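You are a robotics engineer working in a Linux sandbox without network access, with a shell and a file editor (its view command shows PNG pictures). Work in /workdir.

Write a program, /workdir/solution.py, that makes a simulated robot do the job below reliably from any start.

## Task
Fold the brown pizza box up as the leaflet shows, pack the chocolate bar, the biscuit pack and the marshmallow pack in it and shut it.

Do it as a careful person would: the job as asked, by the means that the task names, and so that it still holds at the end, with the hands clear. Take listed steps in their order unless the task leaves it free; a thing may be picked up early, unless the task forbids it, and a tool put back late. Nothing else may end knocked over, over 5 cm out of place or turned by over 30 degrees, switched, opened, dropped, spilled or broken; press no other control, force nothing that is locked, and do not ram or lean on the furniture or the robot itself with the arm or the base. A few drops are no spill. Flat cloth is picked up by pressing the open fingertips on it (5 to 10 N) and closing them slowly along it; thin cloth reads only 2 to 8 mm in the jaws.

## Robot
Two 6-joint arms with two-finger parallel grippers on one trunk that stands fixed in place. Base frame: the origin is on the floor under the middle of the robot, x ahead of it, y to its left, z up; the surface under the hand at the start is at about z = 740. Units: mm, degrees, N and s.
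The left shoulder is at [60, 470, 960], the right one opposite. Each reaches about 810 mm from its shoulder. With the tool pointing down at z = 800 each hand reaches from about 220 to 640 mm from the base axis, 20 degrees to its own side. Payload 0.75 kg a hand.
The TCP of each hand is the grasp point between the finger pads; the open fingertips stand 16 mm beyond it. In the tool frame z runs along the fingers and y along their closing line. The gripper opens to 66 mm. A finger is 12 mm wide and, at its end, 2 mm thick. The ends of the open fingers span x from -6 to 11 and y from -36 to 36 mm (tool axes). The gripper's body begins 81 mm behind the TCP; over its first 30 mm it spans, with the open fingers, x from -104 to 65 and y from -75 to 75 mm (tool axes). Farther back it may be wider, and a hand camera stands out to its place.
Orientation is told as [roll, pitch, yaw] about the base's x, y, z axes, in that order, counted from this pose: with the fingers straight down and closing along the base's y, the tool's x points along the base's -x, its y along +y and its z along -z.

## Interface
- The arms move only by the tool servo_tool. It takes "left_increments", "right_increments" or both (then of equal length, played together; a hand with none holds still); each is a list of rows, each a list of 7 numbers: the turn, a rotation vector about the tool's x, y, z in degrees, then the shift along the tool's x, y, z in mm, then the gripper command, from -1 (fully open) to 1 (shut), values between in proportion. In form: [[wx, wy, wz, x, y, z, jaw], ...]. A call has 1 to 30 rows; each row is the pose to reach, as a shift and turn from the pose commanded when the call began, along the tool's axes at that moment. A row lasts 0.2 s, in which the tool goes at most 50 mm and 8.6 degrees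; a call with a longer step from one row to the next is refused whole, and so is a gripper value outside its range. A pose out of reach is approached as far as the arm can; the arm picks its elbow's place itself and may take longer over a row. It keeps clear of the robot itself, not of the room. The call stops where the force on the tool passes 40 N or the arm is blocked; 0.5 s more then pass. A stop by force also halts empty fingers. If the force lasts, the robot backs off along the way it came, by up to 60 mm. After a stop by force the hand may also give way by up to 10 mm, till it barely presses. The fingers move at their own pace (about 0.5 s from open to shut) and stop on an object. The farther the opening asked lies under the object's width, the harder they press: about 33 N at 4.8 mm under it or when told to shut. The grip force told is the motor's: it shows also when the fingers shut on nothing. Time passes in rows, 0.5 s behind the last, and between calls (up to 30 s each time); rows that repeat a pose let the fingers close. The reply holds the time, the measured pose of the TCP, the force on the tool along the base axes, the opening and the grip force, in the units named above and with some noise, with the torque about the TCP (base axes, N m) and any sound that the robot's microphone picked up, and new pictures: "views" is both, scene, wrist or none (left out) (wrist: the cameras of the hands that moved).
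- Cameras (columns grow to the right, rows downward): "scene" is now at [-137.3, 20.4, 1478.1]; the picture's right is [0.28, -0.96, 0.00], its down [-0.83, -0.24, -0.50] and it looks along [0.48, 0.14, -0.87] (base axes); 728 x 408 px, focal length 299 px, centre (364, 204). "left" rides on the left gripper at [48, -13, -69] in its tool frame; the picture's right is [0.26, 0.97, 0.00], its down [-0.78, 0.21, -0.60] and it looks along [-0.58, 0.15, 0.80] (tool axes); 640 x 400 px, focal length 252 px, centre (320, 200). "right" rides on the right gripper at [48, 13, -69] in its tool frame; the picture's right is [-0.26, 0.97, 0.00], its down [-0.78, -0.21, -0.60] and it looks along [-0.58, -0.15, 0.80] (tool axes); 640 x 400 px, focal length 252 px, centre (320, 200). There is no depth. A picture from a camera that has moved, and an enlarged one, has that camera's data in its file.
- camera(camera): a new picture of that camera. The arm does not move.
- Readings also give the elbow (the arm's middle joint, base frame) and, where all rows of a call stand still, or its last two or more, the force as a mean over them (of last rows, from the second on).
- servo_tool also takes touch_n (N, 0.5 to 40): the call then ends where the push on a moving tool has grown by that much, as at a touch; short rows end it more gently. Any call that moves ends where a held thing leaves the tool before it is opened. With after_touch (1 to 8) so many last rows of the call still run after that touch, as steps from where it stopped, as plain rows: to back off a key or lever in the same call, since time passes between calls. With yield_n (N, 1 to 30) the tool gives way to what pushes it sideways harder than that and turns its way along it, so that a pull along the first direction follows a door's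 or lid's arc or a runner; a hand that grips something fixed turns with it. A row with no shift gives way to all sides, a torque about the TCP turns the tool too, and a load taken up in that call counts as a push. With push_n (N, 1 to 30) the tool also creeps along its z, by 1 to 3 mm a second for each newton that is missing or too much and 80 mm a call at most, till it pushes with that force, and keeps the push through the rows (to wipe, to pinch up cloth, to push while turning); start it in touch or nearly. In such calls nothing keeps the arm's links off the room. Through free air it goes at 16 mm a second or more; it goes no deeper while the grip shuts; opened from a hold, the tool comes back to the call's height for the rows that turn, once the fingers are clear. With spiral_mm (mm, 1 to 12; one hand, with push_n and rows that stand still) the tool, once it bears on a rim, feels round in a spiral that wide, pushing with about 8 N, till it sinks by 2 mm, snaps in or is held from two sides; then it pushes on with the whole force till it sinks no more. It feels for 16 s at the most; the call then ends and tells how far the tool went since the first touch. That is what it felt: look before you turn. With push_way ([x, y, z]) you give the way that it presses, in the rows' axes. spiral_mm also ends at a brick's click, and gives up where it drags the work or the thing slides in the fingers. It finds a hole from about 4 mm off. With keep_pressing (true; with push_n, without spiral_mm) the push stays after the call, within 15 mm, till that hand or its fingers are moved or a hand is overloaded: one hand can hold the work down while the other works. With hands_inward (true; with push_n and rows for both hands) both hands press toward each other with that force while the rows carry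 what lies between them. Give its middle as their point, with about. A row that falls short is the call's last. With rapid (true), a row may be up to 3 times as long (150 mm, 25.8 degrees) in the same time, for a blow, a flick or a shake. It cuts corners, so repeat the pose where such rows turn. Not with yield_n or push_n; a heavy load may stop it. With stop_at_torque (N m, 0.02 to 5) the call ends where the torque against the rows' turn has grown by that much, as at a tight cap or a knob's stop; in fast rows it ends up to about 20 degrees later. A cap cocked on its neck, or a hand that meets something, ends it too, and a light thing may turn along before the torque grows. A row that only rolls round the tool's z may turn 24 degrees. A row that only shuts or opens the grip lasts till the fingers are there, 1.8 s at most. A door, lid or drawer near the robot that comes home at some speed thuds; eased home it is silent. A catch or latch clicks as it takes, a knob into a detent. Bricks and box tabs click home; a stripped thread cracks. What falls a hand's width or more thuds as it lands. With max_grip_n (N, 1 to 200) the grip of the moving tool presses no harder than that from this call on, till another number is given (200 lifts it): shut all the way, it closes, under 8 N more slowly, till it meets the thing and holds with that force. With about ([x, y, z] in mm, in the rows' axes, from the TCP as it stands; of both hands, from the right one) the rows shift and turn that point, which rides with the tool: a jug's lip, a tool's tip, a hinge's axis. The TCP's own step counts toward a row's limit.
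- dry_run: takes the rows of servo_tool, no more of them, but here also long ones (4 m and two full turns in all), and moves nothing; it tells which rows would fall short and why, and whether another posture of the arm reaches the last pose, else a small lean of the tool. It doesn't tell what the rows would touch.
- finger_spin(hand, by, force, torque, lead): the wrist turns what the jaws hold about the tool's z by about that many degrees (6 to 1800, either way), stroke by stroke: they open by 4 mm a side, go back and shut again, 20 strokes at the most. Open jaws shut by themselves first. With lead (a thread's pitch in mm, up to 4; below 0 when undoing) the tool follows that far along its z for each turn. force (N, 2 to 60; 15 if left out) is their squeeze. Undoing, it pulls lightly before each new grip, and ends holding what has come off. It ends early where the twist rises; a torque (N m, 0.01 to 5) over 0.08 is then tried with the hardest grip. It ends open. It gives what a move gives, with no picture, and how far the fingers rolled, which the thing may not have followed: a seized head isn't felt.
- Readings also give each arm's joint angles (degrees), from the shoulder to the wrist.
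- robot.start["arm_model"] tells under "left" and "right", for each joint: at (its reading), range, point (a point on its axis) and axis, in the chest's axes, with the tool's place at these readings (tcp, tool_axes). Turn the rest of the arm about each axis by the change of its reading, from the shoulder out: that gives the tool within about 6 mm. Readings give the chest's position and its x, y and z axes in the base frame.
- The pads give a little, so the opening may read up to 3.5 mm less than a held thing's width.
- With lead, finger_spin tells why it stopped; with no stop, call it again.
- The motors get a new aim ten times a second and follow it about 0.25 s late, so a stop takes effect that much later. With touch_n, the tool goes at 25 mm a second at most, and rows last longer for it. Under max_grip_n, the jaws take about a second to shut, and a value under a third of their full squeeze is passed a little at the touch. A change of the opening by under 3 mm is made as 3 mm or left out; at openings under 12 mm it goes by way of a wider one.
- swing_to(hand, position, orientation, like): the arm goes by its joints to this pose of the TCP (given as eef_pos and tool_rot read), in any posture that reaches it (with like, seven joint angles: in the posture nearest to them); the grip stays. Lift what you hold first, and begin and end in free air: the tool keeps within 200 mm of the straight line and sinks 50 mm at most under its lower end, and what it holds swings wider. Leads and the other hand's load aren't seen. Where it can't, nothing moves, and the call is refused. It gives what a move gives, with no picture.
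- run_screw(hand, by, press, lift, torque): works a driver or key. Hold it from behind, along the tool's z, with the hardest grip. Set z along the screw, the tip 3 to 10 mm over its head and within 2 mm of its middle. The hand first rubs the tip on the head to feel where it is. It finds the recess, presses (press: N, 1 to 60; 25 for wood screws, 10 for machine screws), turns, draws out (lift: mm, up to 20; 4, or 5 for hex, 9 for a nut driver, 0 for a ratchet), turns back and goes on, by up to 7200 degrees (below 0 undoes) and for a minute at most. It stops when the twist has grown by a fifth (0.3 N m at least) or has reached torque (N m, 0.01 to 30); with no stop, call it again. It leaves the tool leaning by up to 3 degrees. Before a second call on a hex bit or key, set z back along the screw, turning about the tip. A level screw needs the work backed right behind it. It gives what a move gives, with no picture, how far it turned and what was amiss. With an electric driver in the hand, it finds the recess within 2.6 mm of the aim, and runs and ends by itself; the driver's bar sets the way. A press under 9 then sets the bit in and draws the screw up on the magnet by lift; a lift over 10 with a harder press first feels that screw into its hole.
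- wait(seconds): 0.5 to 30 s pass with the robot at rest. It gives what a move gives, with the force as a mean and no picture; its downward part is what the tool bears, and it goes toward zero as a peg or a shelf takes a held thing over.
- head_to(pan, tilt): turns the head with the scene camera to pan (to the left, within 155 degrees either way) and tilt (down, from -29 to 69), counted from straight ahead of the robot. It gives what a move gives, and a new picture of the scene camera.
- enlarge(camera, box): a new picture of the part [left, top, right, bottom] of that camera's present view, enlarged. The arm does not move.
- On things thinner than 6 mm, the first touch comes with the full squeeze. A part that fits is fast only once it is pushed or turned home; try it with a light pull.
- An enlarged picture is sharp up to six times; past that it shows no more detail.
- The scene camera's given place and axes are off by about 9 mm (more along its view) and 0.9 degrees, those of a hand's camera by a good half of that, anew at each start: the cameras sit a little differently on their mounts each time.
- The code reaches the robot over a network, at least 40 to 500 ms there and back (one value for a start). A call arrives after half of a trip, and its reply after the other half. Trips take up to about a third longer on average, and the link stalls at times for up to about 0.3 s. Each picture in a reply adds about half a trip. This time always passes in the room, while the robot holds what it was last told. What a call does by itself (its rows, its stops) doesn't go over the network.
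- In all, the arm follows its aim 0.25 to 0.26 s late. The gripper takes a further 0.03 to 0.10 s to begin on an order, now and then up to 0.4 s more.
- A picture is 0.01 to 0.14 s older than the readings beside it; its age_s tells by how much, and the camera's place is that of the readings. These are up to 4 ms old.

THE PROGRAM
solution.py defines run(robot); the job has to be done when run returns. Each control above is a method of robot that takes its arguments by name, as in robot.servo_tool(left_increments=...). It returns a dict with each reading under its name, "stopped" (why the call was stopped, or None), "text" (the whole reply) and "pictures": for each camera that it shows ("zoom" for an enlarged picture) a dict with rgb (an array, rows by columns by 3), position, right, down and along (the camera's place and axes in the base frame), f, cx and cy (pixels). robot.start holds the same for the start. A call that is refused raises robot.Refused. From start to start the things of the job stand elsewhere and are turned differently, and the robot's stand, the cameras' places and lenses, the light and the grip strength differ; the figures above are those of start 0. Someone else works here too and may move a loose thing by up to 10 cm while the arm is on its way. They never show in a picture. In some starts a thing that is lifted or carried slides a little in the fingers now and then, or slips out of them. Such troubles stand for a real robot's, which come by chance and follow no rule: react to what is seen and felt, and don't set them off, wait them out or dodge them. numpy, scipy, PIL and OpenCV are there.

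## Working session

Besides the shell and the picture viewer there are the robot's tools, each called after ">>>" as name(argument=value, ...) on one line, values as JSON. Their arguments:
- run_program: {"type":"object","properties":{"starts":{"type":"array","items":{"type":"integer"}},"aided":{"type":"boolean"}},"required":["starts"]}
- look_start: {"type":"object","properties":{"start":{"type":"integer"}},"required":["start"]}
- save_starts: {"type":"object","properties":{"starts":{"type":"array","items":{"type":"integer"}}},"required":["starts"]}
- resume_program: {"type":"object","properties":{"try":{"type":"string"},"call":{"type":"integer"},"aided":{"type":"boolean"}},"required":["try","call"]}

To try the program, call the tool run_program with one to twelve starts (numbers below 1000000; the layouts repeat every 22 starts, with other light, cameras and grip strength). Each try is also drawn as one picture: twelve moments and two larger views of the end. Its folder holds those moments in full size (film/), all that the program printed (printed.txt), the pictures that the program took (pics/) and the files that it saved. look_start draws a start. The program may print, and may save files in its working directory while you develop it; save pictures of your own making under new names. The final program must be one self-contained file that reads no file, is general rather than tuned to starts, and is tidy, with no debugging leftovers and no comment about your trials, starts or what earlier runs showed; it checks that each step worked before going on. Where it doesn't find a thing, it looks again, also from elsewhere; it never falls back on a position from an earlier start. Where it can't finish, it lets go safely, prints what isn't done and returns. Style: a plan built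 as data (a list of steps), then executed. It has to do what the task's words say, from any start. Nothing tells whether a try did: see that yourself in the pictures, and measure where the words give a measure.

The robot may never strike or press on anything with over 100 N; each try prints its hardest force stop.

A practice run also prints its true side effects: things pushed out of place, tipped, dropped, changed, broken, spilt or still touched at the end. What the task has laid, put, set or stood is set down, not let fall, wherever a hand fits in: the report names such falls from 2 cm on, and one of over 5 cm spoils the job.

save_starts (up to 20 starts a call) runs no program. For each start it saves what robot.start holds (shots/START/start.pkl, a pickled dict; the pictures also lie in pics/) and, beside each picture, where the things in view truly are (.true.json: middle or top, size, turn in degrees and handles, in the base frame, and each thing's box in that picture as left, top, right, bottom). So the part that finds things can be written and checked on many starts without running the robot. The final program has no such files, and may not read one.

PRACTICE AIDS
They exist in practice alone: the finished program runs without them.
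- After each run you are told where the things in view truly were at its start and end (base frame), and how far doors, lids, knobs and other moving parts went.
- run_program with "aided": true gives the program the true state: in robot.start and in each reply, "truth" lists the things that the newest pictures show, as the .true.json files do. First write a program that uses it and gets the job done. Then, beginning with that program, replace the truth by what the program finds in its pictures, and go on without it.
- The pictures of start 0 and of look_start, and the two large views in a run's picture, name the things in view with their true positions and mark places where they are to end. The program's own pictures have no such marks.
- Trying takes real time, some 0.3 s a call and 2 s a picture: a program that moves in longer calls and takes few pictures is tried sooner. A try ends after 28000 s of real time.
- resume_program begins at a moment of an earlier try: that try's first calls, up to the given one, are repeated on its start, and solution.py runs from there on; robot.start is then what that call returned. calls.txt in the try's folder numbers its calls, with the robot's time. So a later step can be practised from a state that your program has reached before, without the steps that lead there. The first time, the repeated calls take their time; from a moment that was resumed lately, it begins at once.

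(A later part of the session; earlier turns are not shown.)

```bash
cd /workdir && sed -n 270,283p src/f_job.py; echo ......; sed -n 520,790p src/f_job.py
```

```text
        above = Goal(goal.p + Z * max(0, TABLE + height - goal.p[2]), goal.R, goal.width, REST, free=True)
        routes = [[self.lifted(hand, height), Goal(above.p + back * unit(HOME[hand] - above.p), goal.R, goal.width, REST, free=True), above]
                  for back in (0, 80, 160)]
        route = max(routes, key=lambda route: min(8, *[self.room(hand, row) for row in self.arms.rows(hand, route, 30, 12)[1:]]))
        self.arms.move({hand: route + [goal, Goal()]}, **options)
        self.arms.trim(hand)
        if check and self.recheck() > 25:
            raise Failed('the box has moved')

    def bear_down(self, hand, goal, force, start=2):
        """Sets a hand down and makes it press with that force."""
        near = [Goal(goal.p + start * Z, goal.R, goal.width, REST)] if start else []
        self.arms.move({hand: near + [Goal(goal.p, goal.R, goal.width, -force * Z), Goal(), Goal()]}, speed=6)
        self.press(hand, force)
......
        if not -7 < self.gauge(crease.name) - min(rest, 97) < 12:
            raise Failed(f'the {crease.name} does not stay upright')

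    def stand_side(self, side):
        sign = SIDES[side]
        self.stand(Crease(side + ' side', (91.5 * sign, 46 - 11 * sign), sign * X, 51.5), (0, -125), 162, 92,
                   (side + ' front ear', side + ' back ear'))

    def steady(self, hand, crease, toward, angle, depth=24., force=10.):
        """Pinches an upright panel and holds it at an angle, pressing it on the table; gives the goal for any angle."""
        point = crease.spot(angle, crease.length - depth)
        tools = [crease.turned(angle - 90) @ self.tool(lean, toward, s * crease.out) for lean in (22, 30, 38, 45) for s in (1, -1)]
        R = min(tools, key=lambda R: self.cost(hand, [self.at(point, R)]) + (GRIPPER[hand] @ R.T @ toward).max() / 100 + 1 + R[2, 2])
        self.go_over(hand, self.at(point + (depth + 20) * Z, R, width=OPEN), height=120, views='wrist')
        self.glance(hand)
        self.arms.move({hand: [self.at(point, R, width=30), Goal(), Goal(width=16), Goal(width=0), Goal(), Goal(), Goal(push=-force * Z), Goal()]},
                       speed=12, max_grip_n=200)
        DEV.hand(self, hand, 'steady', crease.name)  # DEV
        if not self.holds_card(hand):
            raise Failed(f'the {crease.name} is not between the fingers')
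        self.eye.expect(crease.name, angle, 2)
        return lambda other: self.at(crease.spot(other, crease.length - depth), crease.turned(other - angle) @ R)

    def let_go(self, hand, height=110):
        self.arms.move({hand: [self.relaxed(hand, 0), Goal(width=26), Goal(), Goal(self.arms.pose(hand)[0] + 45 * Z), self.lifted(hand, height)]})

    def fold_ear(self, side, end):
        """One hand holds a side wall leaning out a little, so that its ear swings clear of the floor. A finger of
        the other sweeps the ear round, and the jaws squeeze it toward the wall."""
        hand, sign = 'right' if end > 0 else 'left', SIDES[side]
        name, wall = f'{side} {"back" if end > 0 else "front"} ear', Crease(side + ' side', (91.5 * sign, -40 * end), sign * X, 51.5)
        self.gauge(name, -75, 115)
        held = self.steady(OTHER[hand], wall, end * Y, 86)

        def sweeping(style, angle, lift=0.):
            R, E = turn(Z * np.interp(angle, (-20, 70), (style[1], 0))) @ style[0], turn(Z * sign * end * angle)
            outer, normal = np.sign(sign * R[0, 1]), sign * E @ X
            point = [93.5 * sign, 93.2 * end, 32 + lift] + 40 * end * E @ Y + (CARD / 2 + standoff(R, -outer, normal, 19)) * normal
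            width = np.clip(95.5 - sign * point[0] + np.interp(angle, (124, 142), (12, 0)), 14, OPEN)
            return self.at(point, R, -outer * width / 2, width)
        first, last = self.eye.angle(name) - 18, 154
        styles = [(self.tool(lean, -end * Y, s * X), -veer * end) for lean in range(15, 41, 5) for s in (1, -1) for veer in (0, 20, 35)]
        style = min(styles, key=lambda style: 1 + style[0][2, 2] + abs(style[1]) / 200
                    + self.cost(hand, [sweeping(style, angle) for angle in (first, 0, 40, 100, last)]))
        DEV.log('style', style[0][:, 2] * 10, style[1], [round(self.cost(hand, [sweeping(style, angle)]), 1) for angle in (first, 0, 40, 100, last)])  # DEV
        above = sweeping(style, 0, 45)
        self.go_over(hand, Goal(above.p, above.R, OPEN), height=110, views='wrist')
        self.glance(hand)
        first = self.eye.angle(name) - 18
        self.arms.move({hand: [sweeping(style, first, 40), sweeping(style, first), Goal()]})
        self.arms.move({hand: [sweeping(style, angle) for angle in np.linspace(first, 124, 20)] + [Goal()]}, speed=9)
        DEV.look(self, hand)  # DEV
        DEV.hand(self, hand, 'half', name, side + ' side')  # DEV
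        self.arms.move({hand: [sweeping(style, angle) for angle in np.linspace(130, last, 5)] + [Goal()] * 10}, speed=6)
        DEV.look(self, hand)  # DEV
        DEV.hand(self, hand, 'full', name, side + ' side')  # DEV
        self.arms.move({hand: [sweeping(style, angle) for angle in np.linspace(146, 66, 9)] + [sweeping(style, 66, 70)]}, speed=10)
        self.arms.move({OTHER[hand]: [held(91.5), Goal()]})
        self.let_go(OTHER[hand])
        DEV.look(self, hand)  # DEV
        DEV.hand(self, hand, 'left', name, side + ' side')  # DEV
        self.eye.expect(name, 87, 6)
        self.eye.expect(wall.name, 91, 2)
        self.clear(*HANDS)
        self.recheck()
        self.gauge(wall.name)
        if not 62 < self.gauge(name, -75, 115) < 100:
            raise Failed(f'the {name} does not stay folded')

    def raise_front(self):
        """Lifts the front wall upright by the edge of the inner wall that hangs on it."""
        hand, crease = 'left', Crease('inner', (0, -154.2), -Y, 48.1)
        self.hold('right', np.array([0, 125, CARD]), -Y)
        base = self.choose_base(hand, crease, [(crease.spot(0, 25), 0), (crease.spot(38, 25), 38), (np.array([0, -80, 90]), 15)])
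        self.take(hand, crease, base, inset=11)
        radius = crease.length - GRASP

        def carried(front, over):
            point = on_panel('inner', (0, -154.2 - radius, CARD / 2), {'front': front, 'inner': over})
            return self.at(point, crease.turned(min(15, front + over - 90)) @ base, push=-2 * Z)
        self.arms.move({hand: [carried(*pose) for pose in np.linspace((0, 90), (55, 50), 8)]
                        + [carried(*pose) for pose in np.linspace((55, 50), (92, 25), 8)] + [Goal()] * 14}, views='wrist')
        DEV.hand(self, hand, 'up', 'front', 'rim', 'inner', 'right front ear', 'right side')  # DEV
        self.arms.move({hand: [carried(*pose) for pose in np.linspace((92, 25), (58, 32), 6)]
                        + [Goal(push=REST), Goal(width=30), Goal(width=48), Goal(), self.lifted(hand, 150)]}, views='wrist')
        DEV.hand(self, hand, 'left', 'front', 'rim', 'inner', 'right front ear', 'right side')  # DEV
        for name, angle in (('front', 50), ('rim', 0), ('inner', 32)):
            self.eye.expect(name, angle, 8)

    def roll_inner(self):
        """One fingertip takes the inner wall over and down while the other backs the front wall."""
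        hand, crease, base = 'left', Crease('inner', (0, -96.6), -Y, 51.3), self.tool(13, -X, -Y)
        front, over = self.eye.angle('front'), self.eye.angle('rim') + self.eye.angle('inner')
        fresh = over < 70

        def pushing(front, over, outside=0., squeeze=0.):
            rim = np.interp(over, (60, 130, 180), (0, 10, 60))
            point = on_panel('inner', (-55, -193, -outside), {'front': front, 'rim': rim, 'inner': over - rim})
            lean = min(35 if fresh else 20, .8 * (180 - over))
            width = 52 if over < 90 else min(52, (point[1] + 98.1 + np.interp(over, (90, 130), (4, 0))) / np.cos(np.radians(lean)))
            return self.inner(crease, base, point, -lean, width, max(0, width - squeeze), -np.interp(over, (60, 120, 150, 175), (0, 8, 6, 3)) * Z)

        def backing(front, lean, width=OPEN, outside=0., push=0.):
            return self.outer(crease, base, on_panel('front', (-55, -138, -outside), {'front': front}), -lean, width, width, push * Y)
        if self.arms.clicks >= 2:
            return self.check_front()
        if not self.arms.goal['right'].push.any():
            self.hold('right', np.array([0, 125, CARD]), -Y)
        names = 'front', 'rim', 'inner', 'right front ear', 'right side', 'left front ear', 'left side'  # DEV
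        if fresh:
            upright = 90, max(45, over)
            start, path = pushing(front, over, 22), np.r_[np.linspace((front, over), upright, 8), np.linspace(upright, (90, 130), 12)]
            self.go_over(hand, start, height=150)
        else:                                           # it has been rolled over before: the outer finger leads
            first, path = backing(front, 45, outside=10), np.linspace((90, 105), (90, 130), 6)
            self.go_over(hand, Goal(first.p - 45 * first.R[:, 2], first.R, OPEN), height=150)
            self.arms.move({hand: [first] + [backing(angle, lean, push=push) for angle, lean, push in np.linspace((front, 45, 0), (91, 30, 5), 8)]
                            + [Goal(), backing(91, 30, 45, push=5), Goal(), backing(91, 20, 45, push=4)]}, speed=8)
            DEV.look(self, hand); DEV.hand(self, hand, 'backed', *names)  # DEV
        self.arms.move({hand: [pushing(*pose) for pose in path] + [Goal()]}, speed=8)
        DEV.hand(self, hand, 'over', *names)  # DEV
        self.arms.move({hand: [pushing(90, over, 0, np.interp(over, (130, 165, 180), (0, 4, 10))) for over in np.linspace(130, 180, 14)]
                        + [Goal()] * 3}, speed=6)
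        DEV.look(self, hand); DEV.hand(self, hand, 'shut', *names)  # DEV
        if self.arms.width(hand) < 20:
            self.lock_tabs()
        self.arms.move({hand: [self.relaxed(hand, 0), Goal(width=OPEN), Goal(), Goal(), self.lifted(hand, 110)]})
        self.clear(*HANDS)
        self.check_front()

    def lock_tabs(self):
        """Presses on the rim and eases the squeeze on the walls, till the tabs are heard to click."""
        arms, R = self.arms, self.tool(38, -X, X)
        beside = self.at(np.array([86., 0, 98]), R, width=0)
        self.go_over('right', beside, height=100)
        top, seated = np.array([65, self.tip('left', 2.5)[1] - 1, 56]), False
        for force in (25, 28, 30, 32, 32, 34):
            if not seated:
                arms.move({'right': [self.at(top - 20 * R[:, 2], R), Goal()]}, speed=16)
                arms.trim('right')
                self.bear_down('right', self.at(top, R), 20)
            self.press('right', force)
            miss = self.tip('right', 2.5) - top
            DEV.log('miss', top, miss)  # DEV
            seated = miss[2] > -7
            if not seated:                              # it has slid off the rim
                arms.move({'right': [self.relaxed('right', 0), self.at(top + miss * [1, 1, 0] + 16 * Z, R)]}, speed=10)
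                top[1] -= 4 * np.sign(miss[1])
                continue
            for width, grip in ((0, 200), (0, 5), (12.5, 200)):
                arms.move({'left': [Goal(width=width)] + [Goal()] * 5}, max_grip_n=grip)
                DEV.hand(self, 'left', 'eased', 'front', 'rim', 'inner')  # DEV
            DEV.hand(self, 'right', 'top', 'front', 'rim', 'inner')  # DEV
            if arms.clicks >= 2:
                self.press('right', 32)
                arms.move({'right': [Goal()] * 28})     # the creases settle
                DEV.hand(self, 'right', 'home', 'front', 'rim', 'inner')  # DEV
                break
        arms.attempt({'right': [self.relaxed('right', 0), self.at(top - 20 * R[:, 2], R), beside]})

    def check_front(self):
        for name in ('front', 'rim', 'inner', 'right side', 'left side', 'right front ear', 'left front ear'):
            self.eye.expect(name, 90, 1)
        self.recheck('front')
        if self.eye.angle('front') < 80:
            self.eye.expect('rim', 33, 5)
            self.eye.expect('inner', 72, 8)
            self.arms.clicks = 0
            raise Failed('the tabs have not locked')
        self.eye.expect('front', 90, 1)

    def raise_back(self):
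        """Lifts the lid by its flap and draws it taut, which stands the back wall up; then lays it out again."""
        arms, hand, crease = self.arms, 'right', Crease('flap', (0, 331), Y, 41.7)
        self.hold('left', np.array([0, 25, CARD]), Y, 24)
        base = self.choose_base(hand, crease, [(crease.spot(0, 25), 0), (crease.spot(38, 25), 38), (crease.spot(55, 30), -35),
                                               (np.array([0, 40, 260]), 0)])
        self.take(hand, crease, base)

        def carried(back, lid, flap, pull):
            point = on_panel('flap', (0, 331 + crease.length - GRASP, CARD / 2), dict(back=back, lid=lid, flap=flap))
            return self.at(point, crease.turned(back + lid + flap - 90) @ base, push=pull * crease.turned(back + lid) @ Y)

        def arc(*poses):
            return [carried(*pose) for a, b in zip(poses, poses[1:]) for pose in np.linspace(a, b, 7)[1:]]
        upright, flat = (91, 14, -10, 11), (0, 0, 55, 9)
        arms.move({hand: arc((0, 0, 60, 0), (40, 6, 40, 5), upright) + [Goal()] * 3}, speed=22)
        DEV.look(self, hand); DEV.hand(self, hand, 'up', 'back', 'lid', 'flap')  # DEV
        arms.move({hand: arc(upright, (45, 0, 35, 2), flat)}, speed=22)
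        arms.move({hand: [Goal(push=arms.goal[hand].push - 5 * Z)] + [Goal()] * 29})
        DEV.look(self, hand); DEV.hand(self, hand, 'down', 'back', 'lid', 'flap'); DEV.hand(self, 'left')  # DEV
        self.crease_flap(hand, crease, base)

    def crease_flap(self, hand, crease, base):
        """Folds the pinched flap a little past upright; it keeps the spring that will hold the lid shut."""
        self.bend(hand, crease, base, 60, 102)
        self.bend(hand, crease, base, 102, 72)
        self.arms.move({hand: [self.relaxed(hand, 0), Goal(width=40), Goal(), Goal(), self.lifted(hand, 110)]})
        self.clear(*HANDS)
        self.eye.expect('back', 4, 5)
        self.eye.expect('lid', -3, 5)
        self.eye.expect('flap', 56, 8)
        self.eye.limp = {'back', 'lid'}
        self.recheck('flap')

    def stand_wing(self, side):
        self.stand(Crease(side + ' wing', (87.3 * SIDES[side], 272), SIDES[side] * X, 43.2, 35), (0, 25), 164, 102)

    def lift_lid(self):
        """Takes the lid up by a wing till the back wall stands, and lets it sink to where it stays."""
        arms, hand, wing = self.arms, 'right', 99.
        if self.eye.angle('back') < 15 and self.gauge('left wing') < 88:
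            self.stand_wing('left')
        self.hold('left', np.array([-25, 0, CARD]), Y, 20)

        def carried(base, back, lid, off=0.):
            point = on_panel('right wing', (115 + off, 245, CARD / 2), {'back': back, 'lid': lid, 'right wing': wing})
            return self.at(point, turn(X * (back + lid)) @ turn(Y * (90 - wing)) @ base)
        arc = np.linspace((0, 0), (87, 4), 14)
        base = min((self.tool(lean, -Y, s * X) for lean in (42, 46, 50) for s in (1, -1)),
                   key=lambda base: self.cost(hand, [carried(base, *pose) for pose in arc[[0, 6, 13]]]))
        DEV.log('base', base[:, 2], base[:, 0], [round(self.cost(hand, [carried(base, *pose)]), 1) for pose in arc[[0, 6, 13]]])  # DEV
        DEV.log([np.int32(joints_of(hand, g.p, g.R)).tolist() for g in [carried(base, *pose) for pose in arc[::3]]])  # DEV
        while len(arc) > 11 and self.cost(hand, [carried(base, *arc[-1])]) > 1.15:
            arc = arc[:-1]
        DEV.log('arc', arc[-1])  # DEV
        above = carried(base, 0, 0, 45)
        self.go_over(hand, Goal(above.p, above.R, OPEN), height=120, views='wrist')
        self.glance(hand)
        rest = self.eye.angle('back'), self.eye.angle('lid')
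        arms.move({hand: [carried(base, *rest, 45), Goal(width=36), carried(base, *rest), Goal(width=16), Goal(width=0)] + [Goal()] * 4},
                  speed=12, max_grip_n=14)
        DEV.hand(self, hand, 'wing', 'right wing', 'back', 'lid')  # DEV
        if not self.holds_card(hand):
            raise Failed('the wing is not between the fingers')
        arms.move({hand: [carried(base, *pose) for pose in arc[1:]] + [Goal()] * 14}, speed=22)
        DEV.look(self, hand); DEV.hand(self, hand, 'up', 'right wing', 'back', 'lid')  # DEV
        arms.move({hand: [carried(base, *pose) for pose in arc[:4:-1]] + [Goal(), Goal(width=30), Goal(), Goal(), carried(base, *arc[5], 50)]}, speed=22)
        DEV.hand(self, hand, 'left', 'right wing', 'back', 'lid')  # DEV
        self.clear(*HANDS, height=230)
        self.eye.expect('back', 30, 12)
        self.eye.expect('lid', 0, 6)
        self.recheck('back', 'lid')
        if self.eye.angle('back') + self.eye.angle('lid') < 16:
            raise Failed('the lid has not stayed up')

    # ----- the packs

    def lookouts(self):
        """Pictures of the table from the head and then from the left hand, each turned in several ways."""
        for pan, tilt in HEAD:
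            self.turn_head(pan, tilt)
            yield self.overview
        for veer in (-70, 0, 50):
            home = self.home('left')
            reply = self.arms.move({'left': [Goal(home.p, turn(Z * veer) @ home.R, OPEN), Goal()]}, views='wrist')
            yield self.eye.see('left', reply['pictures']['left'], reply)

    def find_pack(self, name):
        """Where a pack lies on the table: x, y, yaw."""
        for view in self.lookouts():
            pose, fit = self.eye.fit_pack(view, name)
            DEV.log('pack', name, pose, round(fit, 2), DEV.pack(name))  # DEV
            if fit > .5:
                return pose
        raise Failed(f'the {name} is not to be seen')

    def close_look(self, name, pose):
        """The pose of a pack in the picture that the last move brought from the left hand."""
        if DEV.fake: return pose  # DEV
        near, fit = self.eye.fit_pack(self.eye.see('left', self.arms.reply['pictures']['left'], self.arms.reply), name, pose)
```

```bash
cd /workdir && sed -n 790,1040p src/f_job.py
```

```text
        near, fit = self.eye.fit_pack(self.eye.see('left', self.arms.reply['pictures']['left'], self.arms.reply), name, pose)
        DEV.log('near', near, round(fit, 2), DEV.pack(name)); DEV.keep(self, 'left', self.arms.reply['pictures']['left'], {})  # DEV
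        if fit < .6 or np.linalg.norm(near - pose) > 30:
            raise Failed(f'the {name} is no longer where it was')
        return near

    def on_pack(self, pose, grasp, height, width=None):
        """The goal that has the fingertips at a height on both sides of a pack's middle; grasp is the lean along it and the side."""
        way = turn(Z * pose[2]) @ X
        R = self.tool(grasp[0], way, grasp[1] * np.cross(Z, way))
        return Goal(np.r_[pose[:2], TABLE + height] - R @ [low_corner(R), 0, TIP_Z], R, width, REST)

    def slot(self, spot, shift=0.):
        """The pose of a pack that lies at a spot of the box frame (X, Y, turn), shifted along X."""
        origin, B = self.eye.box()
        return np.r_[(origin + B @ [spot[0] + shift, spot[1], 0])[:2], self.eye.x[Eye.BOX][2] + spot[2]]

    def carry(self, start, end, grasp, height=105):
        """Goals that take a pack level from above one pose to above another, turning the way that is easier."""
        ends = [np.r_[end[:2], start[2] + (end[2] - start[2]) % 360 - back] for back in (0, 360)]
        return min(([self.on_pack(pose, grasp, height) for pose in np.linspace(start, end, 10)] for end in ends),
                   key=lambda goals: max(strain('left', goal.p, goal.R) for goal in goals))

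    def draw_near(self, name, pose):
        """Draws a pack that lies too far out toward the left shoulder, with the fingertips resting on its top."""
        arms, hand, tall = self.arms, 'left', PACKS[name][0][2]
        out = unit(np.r_[pose[:2] - SHOULDER[hand][:2], 0])
        way = turn(Z * pose[2]) @ X
        way *= np.sign(way @ np.cross(Z, out))

        def above(R, pose, height, shift=0.):
            return Goal(np.r_[pose[:2], TABLE + tall + height] - shift * out - R @ [low_corner(R), 0, TIP_Z], R, 40, REST)
        R = min((self.tool(lean, out, s * np.cross(Z, out)) for lean in (25, 32, 39, 46) for s in (1, -1)),
                key=lambda R: max(.6, strain(hand, above(R, pose, 0).p, R)) + 1 + R[2, 2])
        self.go_over(hand, above(R, pose, 25), height=100, views='wrist')
        pose = self.close_look(name, pose)
        pull = np.clip(np.linalg.norm(pose[:2] - SHOULDER[hand][:2]) - 560, 30, 110)
        arms.move({hand: [above(R, pose, 8), above(R, pose, -5), Goal(), Goal()]}, speed=6)
        DEV.hand(self, hand, 'on top'); DEV.log(arms.pose(hand)[0] - arms.goal[hand].p)  # DEV
        arms.move({hand: [above(R, pose, -5, pull), Goal()]}, speed=10)
        DEV.look(self, hand); DEV.hand(self, hand, 'drawn'); DEV.log(arms.pose(hand)[0] - arms.goal[hand].p, DEV.pack(name))  # DEV
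        if DEV.fake: DEV.things[name]['centre'] = np.array(DEV.things[name]['centre']) - pull * out  # DEV
        self.clear(hand, height=90)

    def choose_grasp(self, name, pose, end):
        """The best way to hold a pack on its journey to another pose: the cost, the pack's pose counted from that end, the grasp."""
        low = PACKS[name][0][2] - BITE

        def cost(start, grasp):
            goals = [self.on_pack(start, grasp, low), *self.carry(start, end, grasp), self.on_pack(end, grasp, low + CARD)]
            return max(self.cost('left', goals), 2 + (TABLE - body('left', goals[0])[:, 2].min()) / 30) + grasp[0] / 150
        ways = product((pose, pose + 180 * Z), product(range(0, 46, 5), (1, -1)))
        return min(((cost(*way), *way) for way in ways), key=lambda choice: choice[0])

    def packed(self, name):
        """Whether the last picture from the head shows this pack in the tray."""
        if DEV.fake: return name in DEV.done  # DEV
        pose, fit = self.eye.fit_pack(self.view, name, inside=True)
        DEV.log('inside', name, (self.eye.box()[1].T @ (np.r_[pose[:2], TABLE] - self.eye.box()[0]))[:2], round(fit, 2))  # DEV
        return fit > .45

    def pick_up(self, name, end):
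        """Closes the left hand lightly on a pack; gives the pack's pose and the grasp."""
        arms, hand, (_, wide, tall) = self.arms, 'left', PACKS[name][0]
        for _ in range(3):
            cost, pose, grasp = self.choose_grasp(name, self.find_pack(name), end)
            DEV.log('grasp', grasp, round(cost, 2))  # DEV
            if cost < 1.3 or np.linalg.norm(pose[:2] - SHOULDER[hand][:2]) < 570:
                break
            self.draw_near(name, pose)
        self.go_over(hand, self.on_pack(pose, grasp, 70, OPEN), height=130, views='wrist')
        pose = self.close_look(name, pose)
        arms.move({hand: [self.on_pack(pose, grasp, tall + 14), Goal()]}, speed=14, views='wrist')
        arms.trim(hand)
        pose = self.close_look(name, pose)
        arms.move({hand: [self.on_pack(pose, grasp, tall + 14), self.on_pack(pose, grasp, tall - BITE), Goal()]}, speed=10)
        arms.trim(hand)
        arms.move({hand: [Goal(), Goal(width=0)] + [Goal()] * 8}, max_grip_n=5)
        DEV.hand(self, hand, 'gripped')  # DEV
        if DEV.fake: arms.reply['left_grip_width'] = wide  # DEV
        if abs(arms.width(hand) - wide) > 6:
            raise Failed(f'the {name} is not between the fingers')
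        return pose, grasp

    def transfer(self, name, spot, path):
        """Takes a pack from the table to above a spot of the box frame, and lets it go at the end of a path: shifts along X, heights."""
        arms, hand, (_, wide, tall) = self.arms, 'left', PACKS[name][0]
        (pose, grasp), low = self.pick_up(name, self.slot(spot)), tall - BITE
        try:
            arms.move({hand: self.carry(pose, self.slot(spot), grasp) + [Goal()]}, carrying=True, speed=22, views='wrist')
            arms.trim(hand)
            DEV.hand(self, hand, 'above')  # DEV
            self.eye.carried = [pack_hull(name, self.slot(spot), 105 - low)]
            self.glance(hand)
            arms.move({hand: [self.on_pack(self.slot(spot, shift), grasp, low + height) for shift, height in path] + [Goal(), Goal()]},
                      carrying=True, speed=10)
        except Failed:
            if abs(arms.width(hand) - wide) < 6:        # it is still held: back on the table with it
                arms.attempt({hand: [self.lifted(hand, 120), self.on_pack(pose, grasp, 105), self.on_pack(pose, grasp, low - 1.5), Goal()]}, speed=12)
            raise
        finally:
            self.eye.carried = []
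        DEV.look(self, hand); DEV.hand(self, hand, 'down')  # DEV
        if DEV.fake: DEV.things[name].update(centre=np.r_[self.slot(spot)[:2], 750], yaw=self.slot(spot)[2])  # DEV
        arms.move({hand: [Goal(width=arms.width(hand) + 7), Goal(), Goal(), Goal(), self.lifted(hand, 90)]}, speed=14)
        self.clear(hand, height=130)
        self.recheck()

    def pack(self, name, down, shift):
        """Lowers a pack into the box at an X where the fingers have room, and slides it along by so much."""
        if self.packed(name):
            return
        path = (0, 90), (0, 55), (0, 18), (max(shift, -4), 4), (max(shift, -4), 4), (shift, 3), (shift, -1.5)
        self.transfer(name, (down, 2, 90), np.array(path) + [0, CARD])
        DEV.packed(name)  # DEV
        if not self.packed(name):
            raise Failed(f'the {name} is not to be seen in the box')

    # ----- the lid

    def swing_lid(self):
        """The right fingertips take the lid over from behind and hold it half shut; the left ones back the box.
        A lid that is creased already is first pushed next to its crease, so that its wings pass over the ears."""
        arms, hand, R = self.arms, 'right', self.tool(45, Y, -Y)
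        self.go_over('left', self.at(np.array([0, -120, 30]), R, width=0), height=110, check=True)
        arms.move({'left': [self.at(np.array([0, -100, 28]), R), Goal()]}, speed=6)

        def pushing(style, back, lid, radius, off=0.):
            (steep, side), L = style, turn(X * (back + lid))
            R = self.tool(np.interp(back + lid, (70, 150), (steep, 35)), -Y, side * X)
            corner = 8.5 * np.clip(8 * R[:, 0] @ L[:, 2], -1, 1)
            point = on_panel('lid', (0, 147.5 + radius + corner * np.sign(R[2, 0]), -off), dict(back=back, lid=lid))
            return self.at(point - R[:, 0] * (2.5 + corner - low_corner(R)), R, width=OPEN)
        back, lid = self.eye.angle('back'), self.eye.angle('lid')
        radius, low = 25 if lid > 25 else 130, back + lid < 80
        start, upright, end = (back, lid, radius), (88, max(8, lid), radius), (90, 62, 130)
        beyond = back, lid, 215 if low else radius, 16
        style = min(product((50, 56, 62), (1, -1)), key=lambda style: self.cost(
            hand, [pushing(style, *pose) for pose in (beyond, (*start, 16), upright, end)]) - style[0] / 200)
        DEV.log('style', style, np.array(start))  # DEV
        self.go_over(hand, pushing(style, *beyond), height=200 if back + lid < 50 else 270)
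        path = (*start, 16), *np.linspace(start, upright, 10), *np.linspace(upright, end, 12)
        arms.move({hand: [pushing(style, *pose) for pose in path] + [Goal(), Goal()]}, speed=14)
        DEV.hand(self, hand, 'over', 'back', 'lid', 'flap', 'right wing', 'left wing')  # DEV
        self.eye.expect('back', 88, 3)
        self.eye.expect('lid', 64, 4)
        self.eye.expect('flap', self.eye.angle('flap'), 2)
        arms.move({'left': [self.at(np.array([0, -140, 55]), R), self.at(np.array([0, -150, 150]), R)]})
        self.recheck()
        DEV.state(self, 'swung')  # DEV
        if abs(self.slope() - 62) > 10:
            raise Failed('the lid has not come over')

    def slope(self):
        """How far the lid has come over from upright; 90 when it is shut."""
        return self.eye.angle('back') + self.eye.angle('lid') - 90

    def tip(self, hand, x, finger=0.):
        """Where a place on the fingertips' edge truly is, in the box frame."""
        (p, R), (origin, B) = self.arms.pose(hand), self.eye.box()
        return B.T @ (p + R @ [x, finger, TIP_Z] - origin)

    def back_up(self):
        """Stands the right fingertips against the top of the back wall."""
        R = min((self.tool(38, -Y, side * X) for side in (1, -1)), key=lambda R: self.cost('right', [self.at(np.array([0, 125, 35]), R)]))
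        self.go_over('right', self.at(np.array([0, 135, 36]), R, width=OPEN), height=150)
        self.eye.expect('back', 86, 3)
        self.recheck()
        wall = on_panel('back', (0, 141, 0), {'back': self.eye.angle('back')})
        self.arms.move({'right': [self.at(wall - 17 * R[:, 0] * np.sign(R[2, 0]), R), Goal()]}, speed=6)

    def on_flap(self, slope, flap, radius, off=0.):
        back = min(90, self.eye.angle('back'))
        return on_panel('flap', (0, 331 + radius, -off), dict(back=back, lid=slope + 90 - back, flap=flap))

    def guiding(self, pose, rest, shift=REST, down=0.):
        """The goal that has the front left fingertip on the flap, pushing against its spring."""
        push = turn(X * (90 + pose[0] + pose[1])) @ Z * max(0, pose[1] - rest) * .16 - down * Z
        return self.at(self.on_flap(*pose) + shift, self.tool(45, Y, -Y), STRADDLE / 2, STRADDLE, push)

    def catch_flap(self):
        """A left fingertip takes the lid over by its flap, and the right ones go to the back wall; gives the pose reached."""
        rest = self.eye.angle('flap')
        first, last = (self.slope(), rest, 27), (self.slope() + 4, rest + 10, 27)
        self.go_over('left', self.guiding((*first, 20), rest), height=160)
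        self.arms.move({'left': [self.guiding(first, rest), self.guiding(last, rest), Goal()]}, speed=6)
        DEV.look(self, 'left'); DEV.hand(self, 'left', 'taken', 'back', 'lid', 'flap')  # DEV
        self.back_up()
        return last

    def tuck_flap(self, pose):
        """The fingertip folds the flap in, slowly lest it slide off, and leads it down behind the front wall."""
        arms, hand, rest, shift = self.arms, 'left', pose[1] - 10, REST
        self.eye.expect('back', min(86.5, self.eye.angle('back')), 2)
        for goal, rows in TUCK:
            goal = max(goal[0], min(self.slope(), 80) - 1), *goal[1:]
            goals = [self.guiding(step, rest, shift, 2 * (goal[0] > 75)) for step in np.linspace(pose, goal, rows + 1)[1:]]
            arms.move({hand: goals + [Goal(), Goal()], 'right': [Goal(push=-goal.push * [1, 1, 0]) for goal in goals]}, speed=6)
            DEV.look(self, hand); DEV.hand(self, hand, f'guided {shift}', 'back', 'lid', 'flap', 'right wing', 'left wing')  # DEV
            pose, shift = goal, np.clip(shift + .7 * (self.on_flap(*goal) - self.tip(hand, 2.5, STRADDLE / 2)), -9, 9)
            if goal[0] < 76:
                self.eye.expect('lid', goal[0] + 91 - self.eye.angle('back'), 4)
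                self.eye.expect('flap', goal[1] - 6, 8)
                self.recheck()
                DEV.state(self)  # DEV
                if self.slope() > goal[0] + 7.5:
                    raise Failed('the flap has slid from under the fingertip')
        top = self.tip(hand, 2.5, -STRADDLE / 2)
        path = [self.at(top, self.tool(lean, Y, -Y), -w / 2, w, -2 * Z) for lean, w in ((38, 36), (31, 36), (25, 39), (22, 45), (22, 52), (22, 58))]
        arms.move({hand: path + [Goal()], 'right': [Goal(push=REST)]}, spin=4)
        DEV.look(self, hand); DEV.hand(self, hand, 'rolled', 'back', 'lid', 'flap', 'right wing', 'left wing')  # DEV
        self.press_lid(self.tool(22, Y, -Y), min(top[1], -62), 58)
        arms.move({'right': [Goal(arms.goal['right'].p + self.eye.box()[1] @ Y * 20)]})

    def press_lid(self, R, y, width):
        """The rear left fingertip presses the lid down level with the rim, and waits for the creases to settle."""
        arms, hand = self.arms, 'left'
        goals = [self.at(np.array([0, y, z]), R, -width / 2, width, -push * Z) for z, push in ((66, 1), (54, 3))]
        for _ in range(4):
            arms.move({hand: goals + [Goal()] * 3}, speed=5)
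            DEV.look(self, hand); DEV.hand(self, hand, 'pressed', 'back', 'lid', 'flap', 'right wing', 'left wing')  # DEV
            excess = self.tip(hand, 2.5, -width / 2)[2] - 53.5
            if excess < 1.2 or arms.force(hand)[2] > 12:
                break
            goals = [Goal(push=arms.goal[hand].push - min(3, 1 + excess / 2) * Z)]
        arms.move({hand: [Goal()] * 25})
        arms.move({hand: [self.relaxed(hand, 0), self.lifted(hand, 130)]}, speed=8)

    def inspect_lid(self):
        self.clear(*HANDS)
        for name in ('back', 'lid', 'flap'):
            self.eye.expect(name, 90, 3)
        self.recheck('back', 'lid')
        DEV.state(self)  # DEV

    def shut(self):
        """Swings the lid over, tucks its flap in and presses it home."""
        if self.slope() < 76:
            self.eye.expect('flap', min(56, self.eye.angle('flap')), 8)
            self.recheck('flap')
            self.swing_lid()
            self.tuck_flap(self.catch_flap())
            self.inspect_lid()
        if 76 <= self.slope() < 87:
            R = self.tool(22, Y, -Y)
            self.go_over('left', self.at(np.array([0, -66, 105]), R, width=0), check=True)
            self.press_lid(R, -66, 0)
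            self.inspect_lid()
        if self.slope() < 85:
            raise Failed('the lid does not stay shut')
```

```bash
cd /workdir && ls runs | tail -20 && cat S && cat L && cat src/a_head.py src/b_arm.py src/e_move.py
```

```text
089_start65
089_start71
089_start78
089_start83
089_start90
090_start30
090_start52
090_start74
091_start200
091_start201
091_start202
091_start203
091_start204
091_start205
091_start207
091_start208
091_start209
091_start210
091_start211
091_start212
#!/bin/bash
# short log: S RUNDIRPREFIX [regex] [cols]
for d in /workdir/runs/$1*; do echo "# ${d##*/}"; cat $d/log.txt | grep -E "${2:-TROUBLE|STOP|GAVE|END|gauge|sought|poor|heard}" | sed 's/  */ /g; s/\[ /[/g' | cut -c1-${3:-170}; done
#!/bin/bash
# L RUN FROM TO [cols]
grep -v "stops so far" /workdir/runs/$1*/log.txt | awk -v a=$2 -v b=$3 '$1>=a && $1<=b' | sed 's/  */ /g; s/\[ /[/g; s/<run_path>.//' | cut -c1-${4:-180}
"""Folds a pizza box from its flat blank, packs three packs in it and shuts it.

Lengths are in mm, angles in degrees, forces in N. The box frame has its origin on the table under the
middle of the box's floor, Y toward the lid, X toward the box's right side and Z up.
"""
import re
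from itertools import product

import cv2
import numpy as np
from scipy.spatial.transform import Rotation

TABLE = 740.
HANDS = ('left', 'right')
X, Y, Z = np.eye(3)


class Failed(Exception):
    """A step could not be done."""


class Stopped(Failed):
    """A move ended early."""


def unit(v):
    return np.asarray(v, float) / np.linalg.norm(v)


def turn(vector):
    """The rotation matrix of a rotation vector."""
    return cv2.Rodrigues(np.radians(np.asarray(vector, float)))[0]


def turn_of(R):
    return np.degrees(Rotation.from_matrix(R).as_rotvec())


def frame(z, y):
    """Tool axes with the fingers along z, closing as nearly along y as that allows."""
    z = unit(z)
    y = unit(y - z * (y @ z))
    return np.c_[np.cross(y, z), y, z]


def wrap(angle):
    return (angle + 180) % 360 - 180


# ---------------------------------------------------------------------------------------------- arms

SHOULDER = {'left': np.array([60., 470, 960]), 'right': np.array([60., -470, 960])}
PLATE = 170., 880.                                      # front edge and top of the plate that bears the arms
UPPER_ARM, FOREARM, HAND = 305.9, 300., 199.8
DOWN = np.diag([-1., 1, -1])
FLANGE = np.array([[0., 0, 1], [0, 1, 0], [-1, 0, 0]])
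STIFFNESS = np.array([3.2, 7., 4.6, 1.1, 1.9, .6])      # N m per degree
PLAY = np.array([.13, .71, .37, .12, .16, .15])         # how far friction keeps each joint behind its aim
TIP_X, TIP_Z = 3.7, 16.5                                # middle of a fingertip's edge in the tool frame


def joints_of(hand, p, R):
    """Joint angles of the elbow-up posture."""
    W = p - HAND * R[:, 2] - SHOULDER[hand]
    D = min(np.linalg.norm(W), UPPER_ARM + FOREARM - 1)
    rise = np.arctan2(W[2], np.hypot(*W[:2])) + np.arccos((UPPER_ARM ** 2 + D * D - FOREARM ** 2) / (2 * UPPER_ARM * D))
    bend = np.arccos((D * D - UPPER_ARM ** 2 - FOREARM ** 2) / (2 * UPPER_ARM * FOREARM))
    q = np.degrees([np.arctan2(W[1], W[0]), -rise, bend])
    Q = (turn(Z * q[0]) @ turn(Y * (q[1] + q[2]))).T @ R @ FLANGE.T
    wrist = [np.arctan2(Q[1, 0], -Q[2, 0]), np.arccos(np.clip(Q[0, 0], -1, 1)), np.arctan2(Q[0, 1], Q[0, 2])]
    return np.r_[q, np.degrees(wrist)]


def chain(hand, q):
    """The tool's place and axes, and a point and the axis of each joint."""
    p, R, points, axes = SHOULDER[hand], np.eye(3), [], []
    for angle, axis, length in zip(q, (Z, Y, Y, X, Y, X), (0, UPPER_ARM, FOREARM, 0, 0, HAND)):
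        R = R @ turn(axis * angle)
        points.append(p)
        axes.append(R @ axis)
        p = p + length * R[:, 0]
    return p, R @ FLANGE, np.array(points), np.array(axes)


def block(low, high):
    return np.array([[x, y, z] for x in (low[0], high[0]) for y in (low[1], high[1]) for z in (low[2], high[2])], float)


def gripper_blocks(lens):
    return [block((-32, -75, -115), (28, 75, -81)), block((-32, -30, -230), (32, 30, -115)),
            block((-108, -24, -150), (-30, 24, -98)), block((30, lens - 12, -100), (66, lens + 12, -62))]


PLATE_HULL = block((0, -600, PLATE[1] - 10), (PLATE[0], 600, PLATE[1]))
BLOCKS = {'left': gripper_blocks(-13), 'right': gripper_blocks(13)}
GRIPPER = {hand: np.vstack(BLOCKS[hand]) for hand in HANDS}
SKIN = {hand: np.vstack([(part[:, None] + part).reshape(-1, 3) / 2 for part in BLOCKS[hand]]) for hand in HANDS}


def arm_hulls(hand, q, width):
    """The arm as convex pieces, each given by its corners (base frame)."""
    p, R, points, _ = chain(hand, q)
    parts = [np.vstack([block((-2, s * width / 2, 17), (9.5, s * (width / 2 + 1), 17)),
                        block((-26, s * width / 2, -81), (35, s * (width / 2 + 28), -45))]) for s in (-1, 1)]
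    link = block((-38,) * 3, (38,) * 3)
    return ([part @ R.T + p for part in parts + BLOCKS[hand]]
            + [np.vstack([link + points[k], link + points[k + 1]]) for k in (1, 2)])


def read_pose(reply, hand):
    return (np.array(reply[hand + '_eef_pos'], float),
            Rotation.from_euler('xyz', reply[hand + '_tool_rot'], degrees=True).as_matrix() @ DOWN)


# --------------------------------------------------------------------------------------------- moving

OPEN = 66.


def limited(last, pose):
    """The pose, or as much of the way to it as one row can go."""
    step, twist = pose[0] - last[0], turn_of(pose[1] @ last[1].T)
    share = 1 / max(1, np.linalg.norm(step) / 49, np.linalg.norm(twist) / 8.4)
    return last[0] + share * step, turn(share * twist) @ last[1]


class Goal:
    """Where a hand is to be: its true pose, its opening and the force it is to exert (base frame).

    What is left out stays as it was. A goal marked free is reached by the joints instead of on a line.
    """

    def __init__(self, p=None, R=None, width=None, push=None, free=False):
        self.p, self.R, self.width, self.push, self.free = p, R, width, push, free

    def after(self, last):
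        return Goal(*[getattr(last, k) if getattr(self, k) is None else getattr(self, k)
                      for k in ('p', 'R', 'width', 'push')], self.free)


class Arms:
    """Moves the hands to true poses, allowing for joint offsets, joint friction and softness."""

    def __init__(self, robot, eye):
        self.robot, self.eye, self.reply = robot, eye, robot.start
        self.goal, self.sent, self.q, self.way, self.clicks = {}, {}, {}, {}, 0
        for hand in HANDS:
            self.take_over(hand, min(OPEN, self.width(hand)))

    def call(self, name, **arguments):
        reply = getattr(self.robot, name)(**arguments)
        DEV.called(reply)  # DEV
        if 'left_eef_pos' in reply:
            self.reply = reply
            self.clicks += ''.join(re.findall('heard.*', reply['text'])).count('click')
        return reply

    def width(self, hand):
        return self.reply[hand + '_grip_width']

    def grip(self, hand):
        return self.reply[hand + '_grasp_force']

    def force(self, hand):
        return np.array(self.reply[hand + '_contact_force'], float)

    def torque(self, hand):
        return np.array(self.reply[hand + '_wrist_torque'], float)

    def pose(self, hand):
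        """Where the hand truly is."""
        return chain(hand, joints_of(hand, *read_pose(self.reply, hand)) + self.eye.offsets(hand))[:2]

    def take_over(self, hand, width):
        """Starts afresh from where the hand is read to be."""
        self.sent[hand] = read_pose(self.reply, hand)
        self.q[hand], self.way[hand] = joints_of(hand, *self.sent[hand]), np.zeros(6)
        self.goal[hand] = Goal(*self.pose(hand), width, np.zeros(3))

    def trim(self, hand):
        """In free air: takes what the hand lies off its goal into the next move."""
        if DEV.fake: return  # DEV
        (p, R), (p_goal, R_goal) = read_pose(self.reply, hand), chain(hand, self.q[hand])[:2]
        self.sent[hand] = (self.sent[hand][0] + .8 * (p - p_goal), turn(.8 * turn_of(R @ R_goal.T)) @ self.sent[hand][1])

    def rows(self, hand, goals, speed, spin):
        rows, last = [], self.goal[hand]
        for goal in goals:
            goal = goal.after(last)
            if goal.free:
                qa, qb = joints_of(hand, last.p, last.R), joints_of(hand, goal.p, goal.R)

                def between(u):
                    return chain(hand, qa + u * (qb - qa))[:2]
            else:
                def between(u):
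                    return last.p + u * (goal.p - last.p), turn(u * turn_of(goal.R @ last.R.T)) @ last.R
            poses = [between(u) for u in np.linspace(0, 1, 9)]
            count = 8 * max(max(np.linalg.norm(b[0] - a[0]) / speed, np.linalg.norm(turn_of(b[1] @ a[1].T)) / spin)
                            for a, b in zip(poses, poses[1:]))
            count = max(1, int(np.ceil(max(count, np.linalg.norm(goal.push - last.push) / 7) - 1e-3)))
            rows += [Goal(*between(u), goal.width, last.push + u * (goal.push - last.push))
                     for u in np.arange(1, count + 1) / count]
            last = goal
        return rows

    def command(self, hand, goal):
        """The pose to ask for, so that the hand comes to its goal."""
        q = joints_of(hand, goal.p, goal.R) - self.eye.offsets(hand)
        self.way[hand] = np.clip(self.way[hand] * (not goal.push.any()) + wrap(q - self.q[hand]) / .1, -1, 1)
        self.q[hand] = q
        if DEV.fake: return goal.p, goal.R  # DEV
        p, _, points, axes = chain(hand, q)
        lead = PLAY * self.way[hand] + np.cross(axes, p - points) @ goal.push / 1000 / STIFFNESS
        lead[1] -= .23 + .0031 * (np.linalg.norm((p - SHOULDER[hand])[:2]) - 450)
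        lead[4] -= .12
        return chain(hand, q + lead)[:2]

    def move(self, paths, speed=28., spin=6.5, views=None, carrying=False, **options):
        """Takes each hand named through its goals; a hand that presses on something keeps pressing."""
        paths = {hand: self.rows(hand, goals, speed, spin) for hand, goals in paths.items()}
        paths.update({hand: [goal] for hand, goal in self.goal.items() if hand not in paths and goal.push.any()})
        count = max(map(len, paths.values()))
        for first in range(0, count, 30):
            arguments = dict(options, views=views) if views and first + 30 >= count else dict(options)
            for hand, rows in paths.items():
                (p0, R0), increments = self.sent[hand], []
                for k in range(first, min(count, first + 30)):
                    self.goal[hand] = goal = rows[min(k, len(rows) - 1)]
                    self.sent[hand] = p, R = limited(self.sent[hand], self.command(hand, goal))
                    increments.append(np.r_[turn_of(R0.T @ R), R0.T @ (p - p0), 1 - 2 * goal.width / OPEN].tolist())
                arguments[hand + '_increments'] = increments
            reply = self.call('servo_tool', **arguments)
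            trouble = reply['stopped'] or ''.join(re.findall('.*out of reach.*', reply['text']))
            if trouble:
                row = re.search(r'row (\d+)', trouble)
                done = first + (int(row[1]) if row else 0)
                rest = {hand: rows[min(done, len(rows) - 1):] for hand, rows in paths.items()}
                for hand in paths:
                    self.take_over(hand, rest[hand][0].width)
                if carrying or not row or 'held thing' not in trouble:
                    raise Stopped(f'a move ended early: {trouble}')
                return self.move(rest, speed, spin, views, **options)
        return reply

    def attempt(self, paths, **options):
        """A move that may well be stopped; tells whether it ran to its end."""
        try:
            return bool(self.move(paths, **options))
        except Stopped:
            return False
```

```bash
cd /workdir && ls runs | cut -d_ -f1 | uniq -c | tail -12; ./S 089 "(excess|held|bent 164|gauge).*wing|gauge left wing|gauge right wing" 200 | head -70
```

```text
      1 077
      1 078
      1 079
     10 080
     12 084
      1 085
      1 086
      1 087
      1 088
     12 089
      3 090
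     12 091
# 089_start101
413 gauge left wing 91.0 0.15 93.2 88.5
489 gauge right wing 92.7 0.16 97.1 94.2
489 gauge left wing 88.5 0.14 91.2 88.3
# 089_start47
433 gauge left wing 91.3 0.14 93.6 88.9
506 gauge right wing 91.5 0.15 97.1 93.0
506 gauge left wing 88.5 0.14 92.3 88.8
# 089_start48
431 gauge left wing 94.3 0.14 95.7 92.4
505 gauge right wing 93.8 0.15 97.1 95.3
505 gauge left wing 92.0 0.14 95.3 92.2
# 089_start53
367 gauge left wing 98.7 0.15 99.5 97.1
437 gauge right wing 94.8 0.15 97.1 96.4
437 gauge left wing 96.8 0.15 99.9 96.9
# 089_start54
437 gauge left wing 95.0 0.12 96.5 93.1
504 gauge right wing 94.7 0.14 97.0 95.9
504 gauge left wing 92.9 0.13 95.9 92.9
# 089_start55
434 gauge left wing 93.2 0.15 95.0 91.3
510 gauge right wing 94.9 0.16 97.0 96.6
510 gauge left wing 90.8 0.15 94.2 91.1
# 089_start58
393 gauge left wing 91.9 0.14 94.1 89.8
461 gauge right wing 92.8 0.14 97.0 94.2
461 gauge left wing 89.4 0.13 92.6 89.7
# 089_start65
390 gauge left wing 92.8 0.12 94.2 90.6
462 gauge right wing 94.2 0.14 97.1 95.4
462 gauge left wing 90.7 0.12 93.2 90.5
# 089_start71
443 gauge left wing 86.1 0.14 96.9 84.4
485 gauge left wing 102.2 0.15 102.7 101.8
536 gauge right wing 92.9 0.16 97.0 94.6
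536 gauge left wing 101.1 0.15 103.9 101.6
# 089_start78
440 gauge left wing 92.9 0.15 94.9 90.4
529 gauge right wing 91.8 0.16 97.1 93.4
529 gauge left wing 82.4 0.14 92.9 82.8
553 gauge left wing 90.3 0.15 92.8 90.4
# 089_start83
378 gauge left wing 94.2 0.14 96.1 92.4
514 gauge right wing 92.8 0.16 97.0 94.5
514 gauge left wing 92.0 0.14 95.4 92.1
# 089_start90
390 gauge left wing 95.3 0.15 96.7 93.5
464 gauge right wing 95.8 0.15 97.0 97.5
464 gauge left wing 93.0 0.16 96.3 93.3
```

```bash
cd /workdir && ./L 089_start71 385 545 210 | grep -v stage | head -90
```

```text
385 seat -1.3 -34 r [-142 271 -1] [-77 271 0] F [-7 -2 20] w 65.1 g 0.2 lw 0.1
392 rolled r [-143 272 27] [-77 272 27] F [6 2 1] w 65.9 g 0.1 lw 12.3
401 seat -1.3 -36 r [-142 272 -1] [-76 272 0] F [-9 -3 21] w 65.3 g 0.0 lw 12.3
408 rolled r [-143 272 27] [-77 272 27] F [5 2 1] w 65.9 g 0.1 lw 25.4
418 seat -1.3 -38 r [-141 270 -2] [-76 270 0] F [-6 -3 20] w 65.1 g 0.0 lw 25.4
425 rolled r [-143 272 29] [-77 272 29] F [5 3 1] w 65.9 g 0.2 lw 35.4
426 pried box [413.3 -40.2 176.8] 0.88 [411.0, -39.0, 741.0] 177.0 0 back 3~1/3 lid -2~1/-2 flap 52~1/52 rbe 83~2/83 lbe 85~1/84 lw 34~2/35
427 pinched r [-90 272 32] [-88 272 32] F [-9 -4 -4] w 1.9 g 33.0 lw 88.9
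431 bent 130 r [-65 275 23] [-63 275 22] F [0 0 0] w 1.9 g 32.8 lw 123.4
433 bent 164 r [-56 276 12] [-51 276 9] F [1 2 20] w 6.5 g 11.1 lw 142.0
434 excess 0.6 r [-56 276 12] [-51 276 9] F [1 2 20] w 6.5 g 11.1 lw 142.1
436 held r [-56 276 12] [-51 276 8] F [2 1 17] w 7.0 g 11.4 lw 142.9
438 bent 125 r [-67 273 24] [-64 273 22] F [0 1 0] w 2.7 g 7.8 lw 121.3
440 bent 102 r [-79 272 31] [-77 272 31] F [2 1 0] w 1.9 g 33.0 lw 99.1
443 gauge left wing 86.1 0.14 96.9 84.4
443 TROUBLE perform stand_wing stand Failed: the left wing does not stay upright
443 exc l [149 -382 238] [130 -445 237] F [0 1 0] w 65.6 g 0.0
443 exc r [77 395 293] [100 333 293] F [-3 -1 1] w 65.9 g 0.1
443 box [409.4 -41.1 176.2] 0.85 [407.0, -40.0, 741.0] 176.0 0 back 4~1/3 lid -4~2/-2 flap 52~1/52 rbe 83~2/83 lbe 85~1/84 lw 86~3/84
449 hold [0. 5. -8.7] l [-33 6 3] [32 6 2] F [-4 4 10] w 65.6 g 0.1
454 hold [0. -3.7 -9.3] r [15 217 0] [-10 216 0] F [-2 -1 10] w 24.3 g 1.2
456 dragged [-0.2 -3.5 2.9] [-1 0 5] [-6 -1 13] [-0.6 -1.8 0.6] [9. -1.1 2.5]
458 dragged [-2.5 -2.4 1.8] [-1 3 10] [-10 -1 18] [-3.4 -3.9 0.4] [11.5 -2.5 2.7]
460 dragged [-3. -1.8 1.3] [1 3 10] [-7 0 13] [-6.1 -6. 0.4] [13.4 -3.8 2.5]
462 dragged box [421.3 -42.4 180.7] 0.95 [419.0, -41.0, 741.0] 181.0 0 back 2~1/0 lid -2~1/-0 flap 53~0/52 rbe 83~2/83 lbe 85~0/84 lw 88~1/84
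466 hold [0. 5. -8.7] l [-34 23 3] [32 23 2] F [0 1 17] w 65.6 g 0.5
466 base [0. 0.3 -1. ] [-0. 1. 0.3]
468 pried box [421.1 -41.9 180.6] 0.75 [419.0, -41.0, 741.0] 181.0 0 back 3~1/0 lid -3~1/-1 flap 53~0/52 rbe 83~2/83 lbe 85~0/84 lw 88~0/84
469 pinched r [-88 273 34] [-86 273 34] F [-7 -3 -1] w 1.9 g 33.2 lw 89.3
473 bent 130 r [-67 271 28] [-65 271 27] F [-1 0 4] w 1.9 g 33.0 lw 125.3
475 bent 164 r [-49 273 6] [-43 273 2] F [0 1 11] w 7.3 g 10.5 lw 170.4
476 excess -5.7 r [-49 273 6] [-43 273 2] F [0 1 11] w 7.3 g 10.5 lw 170.4
478 held r [-49 273 6] [-43 273 2] F [1 0 9] w 7.3 g 10.5 lw 170.4
480 bent 125 r [-68 271 28] [-66 271 27] F [1 0 3] w 2.7 g 7.3 lw 130.4
482 bent 102 r [-81 272 36] [-79 272 36] F [4 1 2] w 1.9 g 32.7 lw 104.3
485 gauge left wing 102.2 0.15 102.7 101.8
485 ck11 box [418.5 -42.9 181.6] 0.94 [416.0, -42.0, 741.0] 182.0 0 back 2~1/1 lid -2~1/-2 flap 53~0/52 rbe 83~2/83 lbe 85~0/84 lw 102~3/102
485 == 12 fold the right wing t 1098.4
490 hold [0. 5. -8.7] l [-35 24 3] [30 24 2] F [-2 2 21] w 65.6 g 0.0
490 base [0. -0.1 -1. ] [0. -1. 0.1]
498 seat -2.3 -43 r [146 274 -1] [80 274 2] F [-2 -1 19] w 65.9 g 0.2 rw 0.1
505 rolled r [141 272 30] [75 272 30] F [-4 -1 -2] w 65.9 g 0.0 rw 18.9
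511 seat -2.3 -24 r [147 273 -1] [81 273 2] F [3 2 20] w 65.9 g 0.1 rw 18.9
518 rolled r [145 272 28] [79 271 27] F [-3 -1 -2] w 65.9 g 0.1 rw 29.8
519 pried box [418. -40.9 182. ] 0.88 [416.0, -40.0, 741.0] 182.0 0 back 1~1/0 flap 53~0/52 rbe 83~2/83 rw 29~1/30 lbe 85~0/84 lw 104~1/102
520 pinched r [94 269 30] [92 269 30] F [6 0 1] w 1.9 g 32.8 rw 89.9
524 bent 130 r [69 273 22] [67 273 21] F [5 1 1] w 1.9 g 33.7 rw 124.2
526 bent 164 r [58 273 10] [49 273 4] F [0 0 17] w 11.1 g 10.1 rw 159.3
527 excess -1.6 r [58 273 10] [49 273 4] F [0 0 17] w 11.1 g 10.1 rw 159.3
529 held r [59 273 10] [49 273 4] F [0 0 15] w 11.1 g 10.4 rw 159.3
531 bent 125 r [72 274 22] [70 274 21] F [1 0 -1] w 2.7 g 6.9 rw 124.0
533 bent 102 r [84 273 28] [82 273 28] F [-2 -1 -2] w 1.9 g 33.2 rw 102.2
536 gauge right wing 92.9 0.16 97.0 94.6
536 ck12 box [419.6 -43.4 181.7] 0.9 [418.0, -42.0, 741.0] 182.0 0 back 2~1/2 lid -1~1/-1 flap 53~0/52 rbe 83~2/83 rw 93~3/95 lbe 85~0/84 lw 104~1/102
536 == 13 raise the back wall t 1208.9
536 gauge left wing 101.1 0.15 103.9 101.6
540 hold [0. 5. -8.7] l [-57 0 3] [8 -1 2] F [-2 3 17] w 65.3 g 0.1
540 base [0. -0.8 -0.6] [0. -0.6 0.8] [0.5, 0.5, np.float64(0.9)]
540 [[3, -48, 117, 68, 55, 37], [17, -65, 114, 42, 46, 79], [34, -66, 100, 12, 57, 122], [46, -57, 81, -4, 79, 143], [56, -37, 50, -14, 107, 152]]
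542 hand off right [-2. -0.2 1. ] 0.84
543 wing r [86 244 29] [84 244 28] F [-1 -2 0] w 2.4 g 13.7 rw 97.9 back 2.2 lid -1.7
```

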